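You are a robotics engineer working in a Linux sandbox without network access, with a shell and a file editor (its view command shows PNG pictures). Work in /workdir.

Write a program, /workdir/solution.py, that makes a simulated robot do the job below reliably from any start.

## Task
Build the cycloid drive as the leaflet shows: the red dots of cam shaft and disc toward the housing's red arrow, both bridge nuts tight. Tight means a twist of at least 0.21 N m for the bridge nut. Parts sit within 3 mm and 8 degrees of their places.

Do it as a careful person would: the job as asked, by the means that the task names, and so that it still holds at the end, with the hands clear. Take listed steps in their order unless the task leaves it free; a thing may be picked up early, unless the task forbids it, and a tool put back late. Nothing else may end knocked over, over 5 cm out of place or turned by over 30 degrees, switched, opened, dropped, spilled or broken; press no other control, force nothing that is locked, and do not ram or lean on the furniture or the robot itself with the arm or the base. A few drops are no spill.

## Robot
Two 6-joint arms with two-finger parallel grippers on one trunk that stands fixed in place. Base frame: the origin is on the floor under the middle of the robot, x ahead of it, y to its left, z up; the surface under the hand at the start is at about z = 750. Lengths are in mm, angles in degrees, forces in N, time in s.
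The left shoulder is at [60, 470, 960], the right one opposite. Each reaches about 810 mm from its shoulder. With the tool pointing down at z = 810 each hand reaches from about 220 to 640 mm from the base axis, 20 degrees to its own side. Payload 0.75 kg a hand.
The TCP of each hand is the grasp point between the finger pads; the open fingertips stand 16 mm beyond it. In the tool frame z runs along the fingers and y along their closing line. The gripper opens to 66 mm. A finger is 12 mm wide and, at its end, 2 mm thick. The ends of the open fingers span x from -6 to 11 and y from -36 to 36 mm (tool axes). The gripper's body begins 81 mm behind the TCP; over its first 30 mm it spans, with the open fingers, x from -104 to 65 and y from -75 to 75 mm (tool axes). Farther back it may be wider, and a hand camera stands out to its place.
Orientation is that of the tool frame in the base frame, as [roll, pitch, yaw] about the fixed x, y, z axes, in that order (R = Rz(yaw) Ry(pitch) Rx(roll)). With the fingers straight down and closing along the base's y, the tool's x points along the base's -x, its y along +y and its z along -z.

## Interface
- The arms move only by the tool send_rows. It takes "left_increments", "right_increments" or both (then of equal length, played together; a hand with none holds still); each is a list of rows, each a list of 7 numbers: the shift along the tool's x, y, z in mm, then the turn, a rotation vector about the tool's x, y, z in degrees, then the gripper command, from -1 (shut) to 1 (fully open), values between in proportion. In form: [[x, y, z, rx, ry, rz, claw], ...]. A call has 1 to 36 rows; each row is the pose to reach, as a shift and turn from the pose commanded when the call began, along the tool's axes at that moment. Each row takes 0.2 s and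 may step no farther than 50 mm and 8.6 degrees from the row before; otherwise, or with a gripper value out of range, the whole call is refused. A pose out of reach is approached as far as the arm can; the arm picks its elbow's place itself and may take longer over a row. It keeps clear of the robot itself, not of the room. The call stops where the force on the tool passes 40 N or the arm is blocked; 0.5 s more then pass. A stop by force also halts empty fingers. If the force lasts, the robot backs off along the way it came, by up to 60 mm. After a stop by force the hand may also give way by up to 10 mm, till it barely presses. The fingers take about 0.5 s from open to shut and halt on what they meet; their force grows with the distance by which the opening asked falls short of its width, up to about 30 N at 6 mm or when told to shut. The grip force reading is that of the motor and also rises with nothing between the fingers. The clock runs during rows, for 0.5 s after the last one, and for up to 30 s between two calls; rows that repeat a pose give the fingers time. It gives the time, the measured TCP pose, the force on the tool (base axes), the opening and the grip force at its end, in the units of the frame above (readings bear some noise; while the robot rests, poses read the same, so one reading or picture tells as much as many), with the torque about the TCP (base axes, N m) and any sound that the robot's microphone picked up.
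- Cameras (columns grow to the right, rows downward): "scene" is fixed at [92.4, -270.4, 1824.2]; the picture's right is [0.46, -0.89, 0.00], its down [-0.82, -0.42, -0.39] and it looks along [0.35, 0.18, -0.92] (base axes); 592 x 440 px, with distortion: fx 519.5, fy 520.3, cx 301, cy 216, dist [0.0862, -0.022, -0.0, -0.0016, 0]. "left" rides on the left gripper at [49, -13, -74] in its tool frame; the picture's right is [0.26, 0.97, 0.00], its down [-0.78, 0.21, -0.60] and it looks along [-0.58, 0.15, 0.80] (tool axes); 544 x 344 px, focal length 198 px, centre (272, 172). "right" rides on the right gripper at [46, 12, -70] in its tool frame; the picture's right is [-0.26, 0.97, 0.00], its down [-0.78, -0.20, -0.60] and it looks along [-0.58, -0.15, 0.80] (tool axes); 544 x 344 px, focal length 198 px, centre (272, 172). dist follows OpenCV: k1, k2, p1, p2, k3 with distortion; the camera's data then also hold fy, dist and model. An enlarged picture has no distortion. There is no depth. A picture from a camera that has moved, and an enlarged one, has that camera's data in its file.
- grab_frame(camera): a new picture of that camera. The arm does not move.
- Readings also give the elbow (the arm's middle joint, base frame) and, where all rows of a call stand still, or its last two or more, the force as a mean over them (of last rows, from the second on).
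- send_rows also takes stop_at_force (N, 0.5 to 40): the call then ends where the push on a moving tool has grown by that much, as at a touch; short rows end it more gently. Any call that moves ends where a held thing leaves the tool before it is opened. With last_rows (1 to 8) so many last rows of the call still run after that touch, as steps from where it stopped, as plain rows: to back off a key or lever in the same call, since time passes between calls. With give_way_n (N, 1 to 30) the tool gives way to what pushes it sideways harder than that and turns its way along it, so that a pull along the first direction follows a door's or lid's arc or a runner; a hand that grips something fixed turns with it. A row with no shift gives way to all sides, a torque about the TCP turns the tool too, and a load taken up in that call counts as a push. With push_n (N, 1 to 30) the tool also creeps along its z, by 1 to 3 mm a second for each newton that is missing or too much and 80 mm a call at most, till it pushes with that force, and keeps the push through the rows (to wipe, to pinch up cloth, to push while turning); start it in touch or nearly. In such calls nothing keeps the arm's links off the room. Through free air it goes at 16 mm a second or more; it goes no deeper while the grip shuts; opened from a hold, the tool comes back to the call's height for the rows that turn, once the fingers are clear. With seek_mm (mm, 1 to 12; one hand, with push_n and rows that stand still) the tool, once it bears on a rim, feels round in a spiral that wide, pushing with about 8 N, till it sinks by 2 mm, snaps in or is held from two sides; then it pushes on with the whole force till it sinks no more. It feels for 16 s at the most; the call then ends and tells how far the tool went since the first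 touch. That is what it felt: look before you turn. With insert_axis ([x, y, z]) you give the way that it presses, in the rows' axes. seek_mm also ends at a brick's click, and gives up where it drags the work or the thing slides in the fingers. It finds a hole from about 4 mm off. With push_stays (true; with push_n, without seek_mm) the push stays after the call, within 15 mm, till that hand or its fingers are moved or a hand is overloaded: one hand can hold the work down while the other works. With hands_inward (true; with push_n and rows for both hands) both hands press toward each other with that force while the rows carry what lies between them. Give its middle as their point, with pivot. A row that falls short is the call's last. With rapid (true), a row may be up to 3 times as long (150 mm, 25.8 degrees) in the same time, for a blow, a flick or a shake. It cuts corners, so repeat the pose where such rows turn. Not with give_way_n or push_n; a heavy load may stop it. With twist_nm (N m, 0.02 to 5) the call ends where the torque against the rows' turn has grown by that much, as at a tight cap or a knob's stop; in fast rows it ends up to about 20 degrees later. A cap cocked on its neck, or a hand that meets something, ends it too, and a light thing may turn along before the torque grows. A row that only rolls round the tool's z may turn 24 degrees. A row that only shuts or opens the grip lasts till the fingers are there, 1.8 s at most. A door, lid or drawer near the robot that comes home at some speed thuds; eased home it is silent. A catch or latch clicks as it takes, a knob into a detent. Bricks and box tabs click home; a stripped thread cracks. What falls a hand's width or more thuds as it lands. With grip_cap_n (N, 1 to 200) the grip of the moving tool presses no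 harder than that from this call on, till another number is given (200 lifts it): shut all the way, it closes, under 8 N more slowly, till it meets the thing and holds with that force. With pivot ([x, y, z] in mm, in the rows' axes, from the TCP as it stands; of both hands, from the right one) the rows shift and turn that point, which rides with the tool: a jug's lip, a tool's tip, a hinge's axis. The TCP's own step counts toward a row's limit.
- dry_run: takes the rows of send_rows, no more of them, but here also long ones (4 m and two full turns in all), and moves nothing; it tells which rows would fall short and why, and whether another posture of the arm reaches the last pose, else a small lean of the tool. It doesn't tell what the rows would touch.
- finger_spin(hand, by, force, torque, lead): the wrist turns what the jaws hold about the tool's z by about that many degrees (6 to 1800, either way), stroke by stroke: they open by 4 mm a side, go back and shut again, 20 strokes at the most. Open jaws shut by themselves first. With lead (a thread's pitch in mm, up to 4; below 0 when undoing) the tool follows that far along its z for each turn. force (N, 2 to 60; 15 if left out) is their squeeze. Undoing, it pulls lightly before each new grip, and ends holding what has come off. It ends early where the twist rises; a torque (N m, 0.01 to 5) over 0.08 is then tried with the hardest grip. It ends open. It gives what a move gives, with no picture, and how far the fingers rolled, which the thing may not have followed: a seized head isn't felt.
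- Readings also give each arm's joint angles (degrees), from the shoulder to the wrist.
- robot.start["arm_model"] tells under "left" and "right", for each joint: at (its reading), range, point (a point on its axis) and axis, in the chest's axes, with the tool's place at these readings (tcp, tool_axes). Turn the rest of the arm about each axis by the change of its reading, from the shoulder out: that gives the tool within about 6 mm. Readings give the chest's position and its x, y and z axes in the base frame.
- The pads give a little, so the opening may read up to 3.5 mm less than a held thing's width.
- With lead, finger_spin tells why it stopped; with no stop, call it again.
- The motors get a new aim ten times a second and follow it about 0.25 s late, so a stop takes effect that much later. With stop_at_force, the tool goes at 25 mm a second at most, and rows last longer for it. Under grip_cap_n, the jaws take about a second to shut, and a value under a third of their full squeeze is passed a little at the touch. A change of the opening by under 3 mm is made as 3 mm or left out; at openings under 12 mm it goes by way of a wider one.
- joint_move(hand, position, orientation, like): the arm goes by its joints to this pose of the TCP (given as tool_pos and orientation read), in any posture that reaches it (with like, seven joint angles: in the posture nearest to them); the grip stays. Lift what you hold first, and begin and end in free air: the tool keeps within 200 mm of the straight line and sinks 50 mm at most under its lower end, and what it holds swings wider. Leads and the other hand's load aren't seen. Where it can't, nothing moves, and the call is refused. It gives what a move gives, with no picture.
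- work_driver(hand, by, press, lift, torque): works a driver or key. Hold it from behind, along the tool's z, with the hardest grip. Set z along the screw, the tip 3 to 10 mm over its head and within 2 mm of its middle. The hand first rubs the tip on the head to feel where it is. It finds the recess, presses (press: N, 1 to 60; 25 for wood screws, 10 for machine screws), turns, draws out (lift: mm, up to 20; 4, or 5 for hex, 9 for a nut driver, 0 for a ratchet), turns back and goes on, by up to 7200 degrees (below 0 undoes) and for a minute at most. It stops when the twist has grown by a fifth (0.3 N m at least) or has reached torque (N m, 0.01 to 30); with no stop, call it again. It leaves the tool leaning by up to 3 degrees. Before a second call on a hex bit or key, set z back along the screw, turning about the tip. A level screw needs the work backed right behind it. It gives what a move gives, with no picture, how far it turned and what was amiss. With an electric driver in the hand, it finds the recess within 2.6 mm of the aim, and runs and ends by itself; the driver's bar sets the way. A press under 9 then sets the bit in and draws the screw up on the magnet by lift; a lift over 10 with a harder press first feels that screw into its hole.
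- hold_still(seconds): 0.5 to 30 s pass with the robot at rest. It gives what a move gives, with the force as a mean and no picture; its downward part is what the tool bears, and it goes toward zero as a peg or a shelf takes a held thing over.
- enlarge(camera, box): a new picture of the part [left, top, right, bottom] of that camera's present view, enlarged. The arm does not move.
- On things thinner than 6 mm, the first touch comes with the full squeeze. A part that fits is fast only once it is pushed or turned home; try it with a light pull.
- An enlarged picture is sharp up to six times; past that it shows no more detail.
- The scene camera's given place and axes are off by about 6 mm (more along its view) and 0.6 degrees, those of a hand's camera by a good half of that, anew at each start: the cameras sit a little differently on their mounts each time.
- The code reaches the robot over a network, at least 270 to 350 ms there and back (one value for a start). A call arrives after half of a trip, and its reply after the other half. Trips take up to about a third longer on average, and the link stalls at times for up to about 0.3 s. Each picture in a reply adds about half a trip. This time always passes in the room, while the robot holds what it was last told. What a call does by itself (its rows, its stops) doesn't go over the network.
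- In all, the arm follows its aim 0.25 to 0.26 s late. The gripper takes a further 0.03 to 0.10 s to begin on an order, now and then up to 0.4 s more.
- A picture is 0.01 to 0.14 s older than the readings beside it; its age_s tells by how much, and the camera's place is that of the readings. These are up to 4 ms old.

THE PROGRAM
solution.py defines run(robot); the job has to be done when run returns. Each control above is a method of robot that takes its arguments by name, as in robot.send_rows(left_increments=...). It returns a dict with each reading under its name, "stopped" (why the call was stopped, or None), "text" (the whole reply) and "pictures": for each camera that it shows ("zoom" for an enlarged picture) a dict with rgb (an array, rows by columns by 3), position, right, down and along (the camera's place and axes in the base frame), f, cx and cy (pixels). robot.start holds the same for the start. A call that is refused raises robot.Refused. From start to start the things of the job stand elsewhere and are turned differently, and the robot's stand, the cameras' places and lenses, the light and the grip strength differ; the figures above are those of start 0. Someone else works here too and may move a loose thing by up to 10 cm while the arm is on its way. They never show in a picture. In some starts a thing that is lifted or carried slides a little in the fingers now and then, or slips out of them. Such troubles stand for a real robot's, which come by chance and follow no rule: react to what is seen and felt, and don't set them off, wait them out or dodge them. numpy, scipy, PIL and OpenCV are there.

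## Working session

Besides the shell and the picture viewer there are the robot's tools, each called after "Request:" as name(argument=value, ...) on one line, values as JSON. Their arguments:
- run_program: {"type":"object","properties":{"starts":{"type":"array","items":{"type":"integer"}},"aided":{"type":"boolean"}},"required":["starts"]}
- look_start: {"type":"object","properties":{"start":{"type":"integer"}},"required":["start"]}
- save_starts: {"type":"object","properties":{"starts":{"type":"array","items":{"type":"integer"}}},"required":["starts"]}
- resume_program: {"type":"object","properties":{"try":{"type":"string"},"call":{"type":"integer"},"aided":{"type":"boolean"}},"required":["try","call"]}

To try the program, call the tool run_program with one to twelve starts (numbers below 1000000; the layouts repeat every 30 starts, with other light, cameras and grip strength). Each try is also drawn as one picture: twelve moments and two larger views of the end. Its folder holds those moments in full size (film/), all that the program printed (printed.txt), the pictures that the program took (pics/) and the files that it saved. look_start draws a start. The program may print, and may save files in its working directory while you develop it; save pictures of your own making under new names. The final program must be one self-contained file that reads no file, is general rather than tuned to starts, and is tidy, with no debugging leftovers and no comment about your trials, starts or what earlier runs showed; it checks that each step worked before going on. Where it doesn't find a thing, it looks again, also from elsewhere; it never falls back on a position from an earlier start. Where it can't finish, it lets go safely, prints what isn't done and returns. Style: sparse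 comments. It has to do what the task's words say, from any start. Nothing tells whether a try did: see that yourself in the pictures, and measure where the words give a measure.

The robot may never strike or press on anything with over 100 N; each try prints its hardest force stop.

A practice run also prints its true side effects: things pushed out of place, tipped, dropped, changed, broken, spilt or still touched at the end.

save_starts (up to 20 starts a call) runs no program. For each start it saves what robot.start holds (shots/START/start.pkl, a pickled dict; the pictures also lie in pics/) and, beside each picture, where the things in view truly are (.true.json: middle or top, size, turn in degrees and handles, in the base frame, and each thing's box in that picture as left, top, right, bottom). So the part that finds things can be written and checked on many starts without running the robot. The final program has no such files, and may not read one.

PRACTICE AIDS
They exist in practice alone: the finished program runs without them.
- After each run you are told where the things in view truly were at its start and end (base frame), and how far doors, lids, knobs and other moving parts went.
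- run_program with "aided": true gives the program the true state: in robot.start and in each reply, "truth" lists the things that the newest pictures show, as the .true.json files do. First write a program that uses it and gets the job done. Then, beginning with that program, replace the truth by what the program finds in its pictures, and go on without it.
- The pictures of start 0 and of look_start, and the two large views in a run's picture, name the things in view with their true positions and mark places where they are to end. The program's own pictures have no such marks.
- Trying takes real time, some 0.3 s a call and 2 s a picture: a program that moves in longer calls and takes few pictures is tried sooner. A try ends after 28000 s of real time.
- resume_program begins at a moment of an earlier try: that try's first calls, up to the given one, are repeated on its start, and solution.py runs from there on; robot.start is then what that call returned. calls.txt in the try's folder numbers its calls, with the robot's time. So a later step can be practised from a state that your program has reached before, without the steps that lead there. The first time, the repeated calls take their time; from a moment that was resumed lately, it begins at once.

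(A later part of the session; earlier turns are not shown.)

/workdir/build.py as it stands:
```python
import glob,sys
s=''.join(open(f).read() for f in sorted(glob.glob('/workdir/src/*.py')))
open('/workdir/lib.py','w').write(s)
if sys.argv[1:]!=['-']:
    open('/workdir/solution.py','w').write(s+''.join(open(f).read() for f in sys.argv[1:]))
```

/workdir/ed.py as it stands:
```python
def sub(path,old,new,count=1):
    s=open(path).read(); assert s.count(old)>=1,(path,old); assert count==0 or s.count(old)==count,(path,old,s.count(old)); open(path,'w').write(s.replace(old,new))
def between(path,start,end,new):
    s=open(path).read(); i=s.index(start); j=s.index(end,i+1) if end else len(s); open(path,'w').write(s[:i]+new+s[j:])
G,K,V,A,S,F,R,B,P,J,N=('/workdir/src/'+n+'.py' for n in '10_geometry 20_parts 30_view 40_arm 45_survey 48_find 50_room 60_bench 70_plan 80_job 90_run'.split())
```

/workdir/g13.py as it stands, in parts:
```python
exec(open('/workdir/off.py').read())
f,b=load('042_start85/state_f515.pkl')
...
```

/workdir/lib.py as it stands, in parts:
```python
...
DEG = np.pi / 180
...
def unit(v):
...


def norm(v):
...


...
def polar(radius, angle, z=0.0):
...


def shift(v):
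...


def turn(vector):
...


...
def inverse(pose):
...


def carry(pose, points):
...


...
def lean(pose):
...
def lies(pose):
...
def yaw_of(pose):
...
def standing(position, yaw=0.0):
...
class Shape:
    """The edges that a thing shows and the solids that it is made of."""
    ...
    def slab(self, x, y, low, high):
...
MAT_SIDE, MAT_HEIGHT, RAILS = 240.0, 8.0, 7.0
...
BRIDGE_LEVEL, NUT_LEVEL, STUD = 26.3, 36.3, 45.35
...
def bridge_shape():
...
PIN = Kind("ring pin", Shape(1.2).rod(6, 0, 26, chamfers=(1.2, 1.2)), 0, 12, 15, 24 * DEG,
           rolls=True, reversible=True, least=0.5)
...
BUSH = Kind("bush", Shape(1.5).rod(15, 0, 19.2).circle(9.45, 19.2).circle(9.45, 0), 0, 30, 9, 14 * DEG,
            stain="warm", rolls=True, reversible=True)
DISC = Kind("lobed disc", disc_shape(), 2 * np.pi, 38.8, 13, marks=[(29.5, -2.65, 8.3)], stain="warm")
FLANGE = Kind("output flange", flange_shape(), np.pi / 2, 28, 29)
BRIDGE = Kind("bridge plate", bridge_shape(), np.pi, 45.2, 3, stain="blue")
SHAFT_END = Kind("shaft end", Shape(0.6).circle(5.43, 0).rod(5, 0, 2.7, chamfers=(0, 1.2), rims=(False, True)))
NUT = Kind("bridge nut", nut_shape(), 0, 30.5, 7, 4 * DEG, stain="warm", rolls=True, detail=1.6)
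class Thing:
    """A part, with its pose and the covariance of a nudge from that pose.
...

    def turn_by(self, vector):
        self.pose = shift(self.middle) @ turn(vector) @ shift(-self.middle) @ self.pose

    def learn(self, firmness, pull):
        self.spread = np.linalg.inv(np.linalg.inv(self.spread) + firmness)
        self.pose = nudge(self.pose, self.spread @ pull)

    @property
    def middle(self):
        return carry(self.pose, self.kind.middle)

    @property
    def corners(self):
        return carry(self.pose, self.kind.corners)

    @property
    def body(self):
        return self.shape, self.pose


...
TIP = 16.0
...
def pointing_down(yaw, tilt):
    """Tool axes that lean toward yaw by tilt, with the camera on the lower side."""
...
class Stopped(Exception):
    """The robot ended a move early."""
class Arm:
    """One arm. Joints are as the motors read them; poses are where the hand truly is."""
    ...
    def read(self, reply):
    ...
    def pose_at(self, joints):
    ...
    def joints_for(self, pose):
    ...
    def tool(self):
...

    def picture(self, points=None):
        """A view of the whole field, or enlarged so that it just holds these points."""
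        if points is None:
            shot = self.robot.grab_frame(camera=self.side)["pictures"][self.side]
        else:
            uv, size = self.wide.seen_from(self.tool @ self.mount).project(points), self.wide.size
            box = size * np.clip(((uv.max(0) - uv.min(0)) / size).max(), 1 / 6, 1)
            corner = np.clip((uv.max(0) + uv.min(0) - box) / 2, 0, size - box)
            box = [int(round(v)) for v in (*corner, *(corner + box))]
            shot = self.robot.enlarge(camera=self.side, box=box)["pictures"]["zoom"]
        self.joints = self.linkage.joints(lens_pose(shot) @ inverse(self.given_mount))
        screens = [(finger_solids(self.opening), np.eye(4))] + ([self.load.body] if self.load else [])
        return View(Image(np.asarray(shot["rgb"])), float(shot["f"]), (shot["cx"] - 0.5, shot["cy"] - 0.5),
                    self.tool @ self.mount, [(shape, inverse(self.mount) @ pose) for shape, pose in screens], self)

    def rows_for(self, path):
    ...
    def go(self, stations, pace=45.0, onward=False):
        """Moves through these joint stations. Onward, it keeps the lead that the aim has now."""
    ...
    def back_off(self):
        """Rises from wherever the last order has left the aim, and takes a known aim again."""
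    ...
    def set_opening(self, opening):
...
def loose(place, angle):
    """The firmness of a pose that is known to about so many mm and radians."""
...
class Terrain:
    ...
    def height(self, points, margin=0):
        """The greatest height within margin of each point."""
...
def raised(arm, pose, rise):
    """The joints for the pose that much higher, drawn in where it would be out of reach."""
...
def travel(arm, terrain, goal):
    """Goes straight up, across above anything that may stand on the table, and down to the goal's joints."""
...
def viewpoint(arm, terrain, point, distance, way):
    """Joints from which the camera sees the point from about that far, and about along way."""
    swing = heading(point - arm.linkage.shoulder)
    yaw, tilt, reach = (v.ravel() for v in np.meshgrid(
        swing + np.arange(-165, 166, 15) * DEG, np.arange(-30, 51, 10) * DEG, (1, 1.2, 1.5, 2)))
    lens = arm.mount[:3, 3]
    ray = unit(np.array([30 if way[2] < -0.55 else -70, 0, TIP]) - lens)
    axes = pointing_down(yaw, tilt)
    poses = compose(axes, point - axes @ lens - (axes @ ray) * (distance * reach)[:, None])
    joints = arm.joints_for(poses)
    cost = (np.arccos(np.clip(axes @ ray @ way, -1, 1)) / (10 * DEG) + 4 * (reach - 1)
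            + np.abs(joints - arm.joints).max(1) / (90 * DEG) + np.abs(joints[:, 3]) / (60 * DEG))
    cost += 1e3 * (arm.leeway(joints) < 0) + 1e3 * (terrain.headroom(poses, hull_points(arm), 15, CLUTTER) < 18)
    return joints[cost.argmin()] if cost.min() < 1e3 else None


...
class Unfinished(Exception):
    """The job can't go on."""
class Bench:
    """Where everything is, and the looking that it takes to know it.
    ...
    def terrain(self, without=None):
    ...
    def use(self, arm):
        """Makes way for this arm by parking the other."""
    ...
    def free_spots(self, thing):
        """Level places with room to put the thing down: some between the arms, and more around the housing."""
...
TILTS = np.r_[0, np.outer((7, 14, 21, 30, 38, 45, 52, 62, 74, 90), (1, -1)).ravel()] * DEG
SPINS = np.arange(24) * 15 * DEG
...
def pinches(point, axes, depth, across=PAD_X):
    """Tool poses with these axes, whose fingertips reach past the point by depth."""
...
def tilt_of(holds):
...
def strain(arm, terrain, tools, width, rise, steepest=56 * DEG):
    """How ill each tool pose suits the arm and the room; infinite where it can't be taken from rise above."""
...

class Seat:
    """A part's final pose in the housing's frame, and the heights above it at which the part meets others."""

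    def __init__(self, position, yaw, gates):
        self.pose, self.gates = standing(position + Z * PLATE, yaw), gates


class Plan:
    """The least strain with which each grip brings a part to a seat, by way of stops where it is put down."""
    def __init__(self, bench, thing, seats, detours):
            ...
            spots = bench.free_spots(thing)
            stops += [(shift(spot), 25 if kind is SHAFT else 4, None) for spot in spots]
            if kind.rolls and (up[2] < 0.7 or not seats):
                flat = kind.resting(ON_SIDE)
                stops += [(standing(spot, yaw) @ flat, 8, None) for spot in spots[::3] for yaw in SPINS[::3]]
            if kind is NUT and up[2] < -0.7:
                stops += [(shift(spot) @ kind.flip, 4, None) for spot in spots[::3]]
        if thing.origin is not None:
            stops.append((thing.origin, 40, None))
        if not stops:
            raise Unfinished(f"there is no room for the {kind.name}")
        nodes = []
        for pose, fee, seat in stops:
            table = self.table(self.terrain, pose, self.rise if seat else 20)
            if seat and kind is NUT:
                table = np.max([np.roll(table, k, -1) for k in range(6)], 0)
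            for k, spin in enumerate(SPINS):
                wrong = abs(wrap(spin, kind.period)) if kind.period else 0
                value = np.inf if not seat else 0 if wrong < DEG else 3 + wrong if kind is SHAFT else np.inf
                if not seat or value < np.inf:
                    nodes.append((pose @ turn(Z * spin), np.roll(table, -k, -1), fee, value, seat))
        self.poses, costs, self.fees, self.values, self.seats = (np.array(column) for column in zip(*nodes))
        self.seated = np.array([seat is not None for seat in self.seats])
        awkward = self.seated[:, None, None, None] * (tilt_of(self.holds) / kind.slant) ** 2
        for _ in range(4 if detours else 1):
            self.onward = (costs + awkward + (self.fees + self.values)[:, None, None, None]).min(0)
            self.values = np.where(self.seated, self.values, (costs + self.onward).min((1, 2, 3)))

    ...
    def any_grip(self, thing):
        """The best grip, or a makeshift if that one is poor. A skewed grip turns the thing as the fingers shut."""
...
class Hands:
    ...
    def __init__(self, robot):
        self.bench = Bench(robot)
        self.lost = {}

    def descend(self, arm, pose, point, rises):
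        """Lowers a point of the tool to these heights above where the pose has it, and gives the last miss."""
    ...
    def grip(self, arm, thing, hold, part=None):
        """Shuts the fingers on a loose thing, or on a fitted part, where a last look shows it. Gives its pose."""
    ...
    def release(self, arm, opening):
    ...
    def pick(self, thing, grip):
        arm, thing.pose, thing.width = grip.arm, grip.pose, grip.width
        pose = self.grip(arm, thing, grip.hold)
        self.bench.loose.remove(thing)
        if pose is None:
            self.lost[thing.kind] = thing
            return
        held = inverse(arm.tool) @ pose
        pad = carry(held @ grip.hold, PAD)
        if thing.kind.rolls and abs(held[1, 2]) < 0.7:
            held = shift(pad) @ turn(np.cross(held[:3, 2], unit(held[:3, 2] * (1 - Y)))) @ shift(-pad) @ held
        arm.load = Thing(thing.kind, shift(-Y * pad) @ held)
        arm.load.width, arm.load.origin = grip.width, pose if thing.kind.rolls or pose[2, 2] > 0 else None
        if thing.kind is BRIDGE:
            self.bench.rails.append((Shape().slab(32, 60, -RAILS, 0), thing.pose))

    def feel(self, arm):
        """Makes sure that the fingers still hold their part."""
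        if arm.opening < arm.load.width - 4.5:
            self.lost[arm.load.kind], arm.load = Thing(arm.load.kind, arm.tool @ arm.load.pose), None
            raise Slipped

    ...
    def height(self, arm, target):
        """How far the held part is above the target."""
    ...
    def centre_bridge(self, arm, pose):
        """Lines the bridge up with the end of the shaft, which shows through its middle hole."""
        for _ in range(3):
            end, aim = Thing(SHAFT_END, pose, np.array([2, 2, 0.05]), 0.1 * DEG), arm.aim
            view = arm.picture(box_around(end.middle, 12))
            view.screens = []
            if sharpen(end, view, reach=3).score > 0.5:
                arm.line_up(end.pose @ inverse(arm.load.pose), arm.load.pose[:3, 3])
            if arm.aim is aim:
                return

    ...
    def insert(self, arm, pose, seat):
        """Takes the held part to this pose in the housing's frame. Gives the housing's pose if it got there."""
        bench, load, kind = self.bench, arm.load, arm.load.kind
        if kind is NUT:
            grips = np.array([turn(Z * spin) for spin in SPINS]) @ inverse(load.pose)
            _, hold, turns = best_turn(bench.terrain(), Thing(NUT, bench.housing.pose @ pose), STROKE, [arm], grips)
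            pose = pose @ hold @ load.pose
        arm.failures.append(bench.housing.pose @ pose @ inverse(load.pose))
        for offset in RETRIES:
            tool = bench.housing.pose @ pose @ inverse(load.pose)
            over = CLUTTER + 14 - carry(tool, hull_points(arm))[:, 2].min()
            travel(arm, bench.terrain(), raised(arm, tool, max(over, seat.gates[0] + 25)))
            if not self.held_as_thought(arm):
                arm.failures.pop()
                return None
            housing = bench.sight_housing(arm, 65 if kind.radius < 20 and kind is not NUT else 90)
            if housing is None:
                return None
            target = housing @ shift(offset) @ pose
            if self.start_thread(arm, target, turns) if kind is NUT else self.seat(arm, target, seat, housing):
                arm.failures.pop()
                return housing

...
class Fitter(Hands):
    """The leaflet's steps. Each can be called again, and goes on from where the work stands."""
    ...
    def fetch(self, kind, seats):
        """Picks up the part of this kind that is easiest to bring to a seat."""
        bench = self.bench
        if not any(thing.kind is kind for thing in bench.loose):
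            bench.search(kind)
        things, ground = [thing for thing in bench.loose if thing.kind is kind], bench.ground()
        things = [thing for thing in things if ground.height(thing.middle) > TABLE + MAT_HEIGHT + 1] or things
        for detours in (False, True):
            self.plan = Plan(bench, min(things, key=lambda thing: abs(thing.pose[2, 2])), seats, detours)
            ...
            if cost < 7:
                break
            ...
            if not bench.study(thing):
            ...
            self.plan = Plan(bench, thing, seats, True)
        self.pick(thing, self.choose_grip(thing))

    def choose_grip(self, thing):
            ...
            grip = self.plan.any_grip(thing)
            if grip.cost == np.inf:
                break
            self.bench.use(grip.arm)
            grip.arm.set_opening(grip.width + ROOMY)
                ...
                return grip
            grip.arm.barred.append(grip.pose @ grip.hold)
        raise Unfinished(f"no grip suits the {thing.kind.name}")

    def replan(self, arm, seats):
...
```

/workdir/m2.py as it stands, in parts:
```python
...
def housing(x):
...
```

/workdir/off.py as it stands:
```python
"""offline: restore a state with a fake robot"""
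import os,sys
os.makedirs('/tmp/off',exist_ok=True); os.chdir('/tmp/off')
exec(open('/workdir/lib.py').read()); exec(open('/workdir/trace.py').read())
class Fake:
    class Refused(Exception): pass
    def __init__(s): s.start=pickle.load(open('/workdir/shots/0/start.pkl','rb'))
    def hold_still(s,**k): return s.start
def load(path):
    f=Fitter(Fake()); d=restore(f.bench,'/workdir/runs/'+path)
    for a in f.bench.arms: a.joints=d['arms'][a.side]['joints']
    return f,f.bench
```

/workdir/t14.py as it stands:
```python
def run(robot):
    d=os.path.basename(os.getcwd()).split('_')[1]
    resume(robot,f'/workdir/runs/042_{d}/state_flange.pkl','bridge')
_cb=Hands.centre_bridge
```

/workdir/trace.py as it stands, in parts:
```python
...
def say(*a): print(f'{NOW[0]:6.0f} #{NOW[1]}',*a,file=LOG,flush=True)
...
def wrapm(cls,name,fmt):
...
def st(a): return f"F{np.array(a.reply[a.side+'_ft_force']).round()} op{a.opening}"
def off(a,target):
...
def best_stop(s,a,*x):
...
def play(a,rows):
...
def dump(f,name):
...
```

```bash
cd /workdir && cat > /tmp/e.py <<'EOF'
exec(open('/workdir/ed.py').read())
sub(A,'''    def picture(self, points=None):''','''    @property
    def aside(self):
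        """How far along the closing line the camera has to look to see past the load."""
        return 5 * self.given_mount[1, 3] if self.load and self.load.kind.radius > 20 else 0.0

    def picture(self, points=None):''')
sub(R,"np.array([30 if way[2] < -0.55 else -70, 0, TIP])","np.array([30 if way[2] < -0.55 else -70, arm.aside, TIP])")
sub(J,"""            tool = bench.housing.pose @ pose @ inverse(load.pose)
            over =""","""            tool = bench.housing.pose @ pose @ inverse(load.pose) @ shift(-Y * arm.aside * (kind is BRIDGE))
            over =""")
sub(J,"reach=3).score > 0.5:","reach=3).score > 0.4:")
sub(K,'bridge_shape(), np.pi, 45.2, 3, stain="blue")','bridge_shape(), np.pi, 45.2, 3, 3.5 * DEG, stain="blue")')
sub(P,"stops.append((thing.origin, 40, None))","stops.append((thing.origin, 4 if kind is BRIDGE else 40, None))")
sub(P,"if not seat or value < np.inf:","if value < np.inf or not seat and (wrong < DEG or kind is not BRIDGE):")
sub(P,'''class Seat:''','''def best_shove(terrain, arms, thing):
    """The cost, arm and poses that take shut fingertips into a part's hole or behind it, and on toward the open."""
    body = np.r_[thing.corners, carry(thing.pose, thing.shape.points)]
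    axes, options = pointing_down(SPINS, TILTS[:7, None]).reshape(-1, 3, 3), []
    by_hole = thing.kind in (BRIDGE, DISC) and not lies(thing.pose)
    for arm, way in itertools.product(arms, polar(1.0, SPINS[::2])):
        behind = 0 if by_hole else ((thing.middle - body) @ way).max() + 13
        path = thing.middle + np.outer(np.linspace(0, 45, 4) - behind, way)
        path[:, 2] = max(terrain.height(path, 6).max() + 3, thing.middle[2] - 6)
        tools = pinches(path[:, None], axes, 0.0)
        cost = strain(arm, terrain, tools, 0, 20).max(0) + (0 if path[0, 2] < thing.middle[2] + 1 else np.inf)
        cost += sum(np.maximum(terrain.height(body + way * far, room) - body[:, 2], 0).mean()
                    for far, room in ((10, 0), (20, 0), (35, 3), (35, 20)))
        options.append((cost.min(), arm, tools[:, cost.argmin()]))
    return min(options, key=lambda item: item[0])


class Seat:''')
sub(J,"""        self.lost = {}
""","""        self.lost, self.misses, self.shoves = {}, 0, 0
""")
sub(J,"""        self.bench.loose.remove(thing)
        if pose is None:
""","""        self.bench.loose.remove(thing)
        self.misses = self.misses + 1 if pose is None else 0
        if pose is None:
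""")
sub(J,'''    def feel(self, arm):''','''    def shove(self, thing):
        """Pushes a part that can't be gripped toward the open. Tells whether there was a way to."""
        bench = self.bench
        cost, arm, tools = best_shove(bench.terrain(thing), bench.arms, thing)
        if cost == np.inf or self.shoves > 7:
            return False
        self.misses, self.shoves = 0, self.shoves + 1
        bench.use(arm)
        arm.set_opening(0)
        travel(arm, bench.terrain(), raised(arm, tools[0], 35))
        bench.loose.remove(thing)
        self.lost[thing.kind] = thing
        self.descend(arm, tools[0], Z * TIP, (20, 8, 1))
        arm.go(arm.joints_for(tools[1:]), 3)
        self.release(arm, 0)
        return True

    def feel(self, arm):''')
sub(J,"""        self.pick(thing, self.choose_grip(thing))
""","""        grip = self.choose_grip(thing)
        if (grip is None or self.misses > 3) and self.shove(thing):
            return
        if grip is None:
            raise Unfinished(f"no grip suits the {kind.name}")
        self.pick(thing, grip)
""")
sub(J,"""            if grip.cost == np.inf:
                break
""","""            if grip.cost == np.inf:
                return None
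""")
sub(J,"""            grip.arm.barred.append(grip.pose @ grip.hold)
        raise Unfinished(f"no grip suits the {thing.kind.name}")
""","""            grip.arm.barred.append(grip.pose @ grip.hold)
""")
EOF
python3 /tmp/e.py; python3 build.py -; cat >> trace.py <<'EOF'
wrapm(Hands,'shove',lambda r,s,t:(r,t.kind.name,t.middle.round(),round(lean(t.pose)/DEG),'to',s.bench.busy.tool[:3,3].round(),st(s.bench.busy)))
EOF
cat > g14.py <<'EOF'
exec(open('/workdir/off.py').read())
f,b=load('047_start96/state_f681.pkl')
t=[t for t in b.loose if t.kind is BRIDGE][0]; print(t.middle,lean(t.pose)/DEG,t.pose[:3,2],yaw_of(t.pose)/DEG)
ax=t.pose[:3,2]; t.turn_by(unit(np.cross(Z,ax))*9*DEG); t.pose=shift(np.array([534.5,-210,764.2])-t.middle)@t.pose
seats=[Seat(BRIDGE_LEVEL * Z, 0, (STUD - BRIDGE_LEVEL,))]
t0=time.time(); p=Plan(b,t,seats,True); print(p.any_grip(t).cost,time.time()-t0,len(b.free_spots(t)),b.free_spots(t))
t0=time.time(); c,a,T=best_shove(b.terrain(t),b.arms,t); print(c,a.side,carry(T[0],[3.3,0,16]),carry(T[-1],[3.3,0,16]),tilt_of(T[0])/DEG,time.time()-t0)
for kind in (FLANGE,DISC,NUT,PIN,BUSH):
    u=Thing(kind,standing([476,-89-85-kind.radius-3,750],0.2)); c,a,T=best_shove(b.terrain(t),b.arms,u); print(kind.name,u.middle,c,a.side,carry(T[0],[3.3,0,16]),carry(T[-1],[3.3,0,16]),tilt_of(T[0])/DEG)
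for run,st_ in (('047_start104',None),('047_start97',None),('047_start90',None),('047_start93',None)):
    f,b=load(run+'/state_flange.pkl'); t=[t for t in b.loose if t.kind is BRIDGE][0]
    g=Plan(b,t,seats,True).any_grip(t); a=g.arm; b.loose.remove(t); b.rails.append((Shape().slab(32, 60, -RAILS, 0), t.pose))
    print(run,g.cost,tilt_of(g.hold)/DEG,len(b.free_spots(t)))
    for pitch in (0,4,6,8,10):
        a.load=Thing(BRIDGE,turn(Y*pitch*DEG)@inverse(g.hold)); a.load.origin=t.pose
        c,pose,seat=f.replan(a,seats).best_stop(a,inverse(a.load.pose),45.2); print('  ',pitch,round(c,1),pose[:3,3].round(),seat is not None,round(yaw_of(pose)/DEG),round(yaw_of(t.pose)/DEG))
EOF
python3 g14.py
```

```text
[ 534.04 -211.4   761.01] 15.473085282618007 [-0.01 -0.27  0.96] 88.25944754014826
inf 0.3850221633911133 1 [array([470., 200., 758.])]
0.2692140514670716 right [ 534.5  -210.    759.08] [ 534.5  -255.    759.08] 7.000000000000024 0.24317312240600586
output flange [ 476.   -213.    771.25] 1.6507271102526253 right [ 433.56 -188.5   765.25] [ 472.54 -211.    765.25] 0.0
lobed disc [ 476.   -218.33  760.  ] 0.8311795452629145 right [ 476.   -218.33  754.  ] [ 437.03 -240.83  754.  ] 0.0
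bridge nut [ 476.   -192.05  757.5 ] 21.3823682443478 right [ 504.03 -192.05  753.  ] [ 459.03 -192.05  753.  ] 14.0
ring pin [ 476. -183.  763.] inf left [ 457.  -183.   778.8] [ 502.  -183.   778.8] 0.0
bush [ 476.  -192.   759.6] 21.631927329672887 right [ 503.98 -192.    753.6 ] [ 458.98 -192.    753.6 ] 14.0
047_start104 0.9622407126653383 0.0 2
   0 0.6 [417. -84. 802.] True 63 173
   4 1.9 [417. -84. 802.] True 63 173
   6 3.6 [417. -84. 802.] True 63 173
   8 5.6 [ 458. -433.  765.] False 173 173
   10 5.6 [ 458. -433.  765.] False 173 173
047_start97 0.7510942442310224 0.0 0
   0 0.3 [ 353. -149.  802.] True 83 7
   4 1.6 [ 353. -149.  802.] True 83 7
   6 3.3 [ 353. -149.  802.] True 83 7
   8 5.4 [ 462. -448.  765.] False 7 7
   10 5.4 [ 462. -448.  765.] False 7 7
047_start90 0.8179625113422627 0.0 0
   0 0.4 [ 420. -135.  802.] True -165 175
   4 1.8 [ 420. -135.  802.] True -165 175
   6 3.4 [ 420. -135.  802.] True -165 175
   8 5.4 [ 526. -441.  765.] False 175 175
   10 5.5 [ 526. -441.  765.] False 175 175
047_start93 21.661545461558962 14.0 2
   0 20.9 [468.  -0. 802.] True -169 1
   4 25.8 [ 330. -110.  750.] False 0 1
   6 25.8 [ 330. -110.  750.] False 0 1
   8 25.7 [ 330. -110.  750.] False 0 1
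   10 25.7 [ 330. -110.  750.] False 0 1
```

```bash
cd /workdir && cat > t15.py <<'EOF'

# practice only: let go of parts in mid-air
import random,re
random.seed(os.getcwd())
DROPS={DISC:2,FLANGE:2,BRIDGE:3}
_send=Arm.send
def send(a,path):
    k=a.load and a.load.kind
    if k and DROPS.get(k) and len(path)>12 and sys._getframe(2).f_code.co_name=='travel' and sys._getframe(3).f_code.co_name=='insert':
        DROPS[k]-=1; b=sys._getframe(3).f_locals['bench']
        d=[norm((a.pose_at(q)[:3,3]-b.housing.pose[:3,3])[:2]) for q in path]; want=random.uniform(30,170)
        n=min(max(6,next((i for i,x in enumerate(d) if x<want),len(path))),len(path)-3); _send(a,path[:n-3])
        rows=a.rows_for(path[n-3:n+2]); a.aim=path[n+1]; c=2*min(66,a.load.width+16)/66-1
        v=polar(random.uniform(0,4 if k is BRIDGE else 6.5),random.uniform(0,6.3)); rows[:,3:]=np.outer([1,2,3,4,4],v)
        a.read(a.robot.send_rows(**{a.side+'_increments':np.c_[rows,[-1,-1,-1,c,c]].tolist()})); at=a.tool[:3,3]
        a.play(np.zeros((3,6))); a.back_off()
        say('FORCED DROP',k.name,n,len(path),at.round(),round(want),'housing',b.housing.pose[:3,3].round())
        raise Stopped('dropped')
    _send(a,path)
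Arm.send=send
_col=Bench.collect
def collect(b,kinds,views,area,ceiling,askew=False):
    if not askew and len(views)<20 and len(b.fitted)>9:
        pickle.dump(dict(kind=kinds[0].name,area=area,ceiling=ceiling,views=[(v.rgb,v.focal,v.centre,v.pose) for v in views]),open(f'views_{NOW[1]}.pkl','wb')); dump(type('F',(),dict(bench=b)),f'v{NOW[1]}')
    return _col(b,kinds,views,area,ceiling,askew)
Bench.collect=collect
_cg=Fitter.choose_grip
def choose_grip(s,t):
    r=_cg(s,t)
    if r is None: dump(s,f'nogrip{NOW[1]}')
    return r
Fitter.choose_grip=choose_grip
def nuts(s): raise Unfinished('harness ends before the nuts')
Fitter.fit_nuts=nuts
EOF
python3 build.py trace.py t15.py; df -h /workdir | tail -1
```

```text
/dev/vda        252G  8.2G   73G  11% /
```

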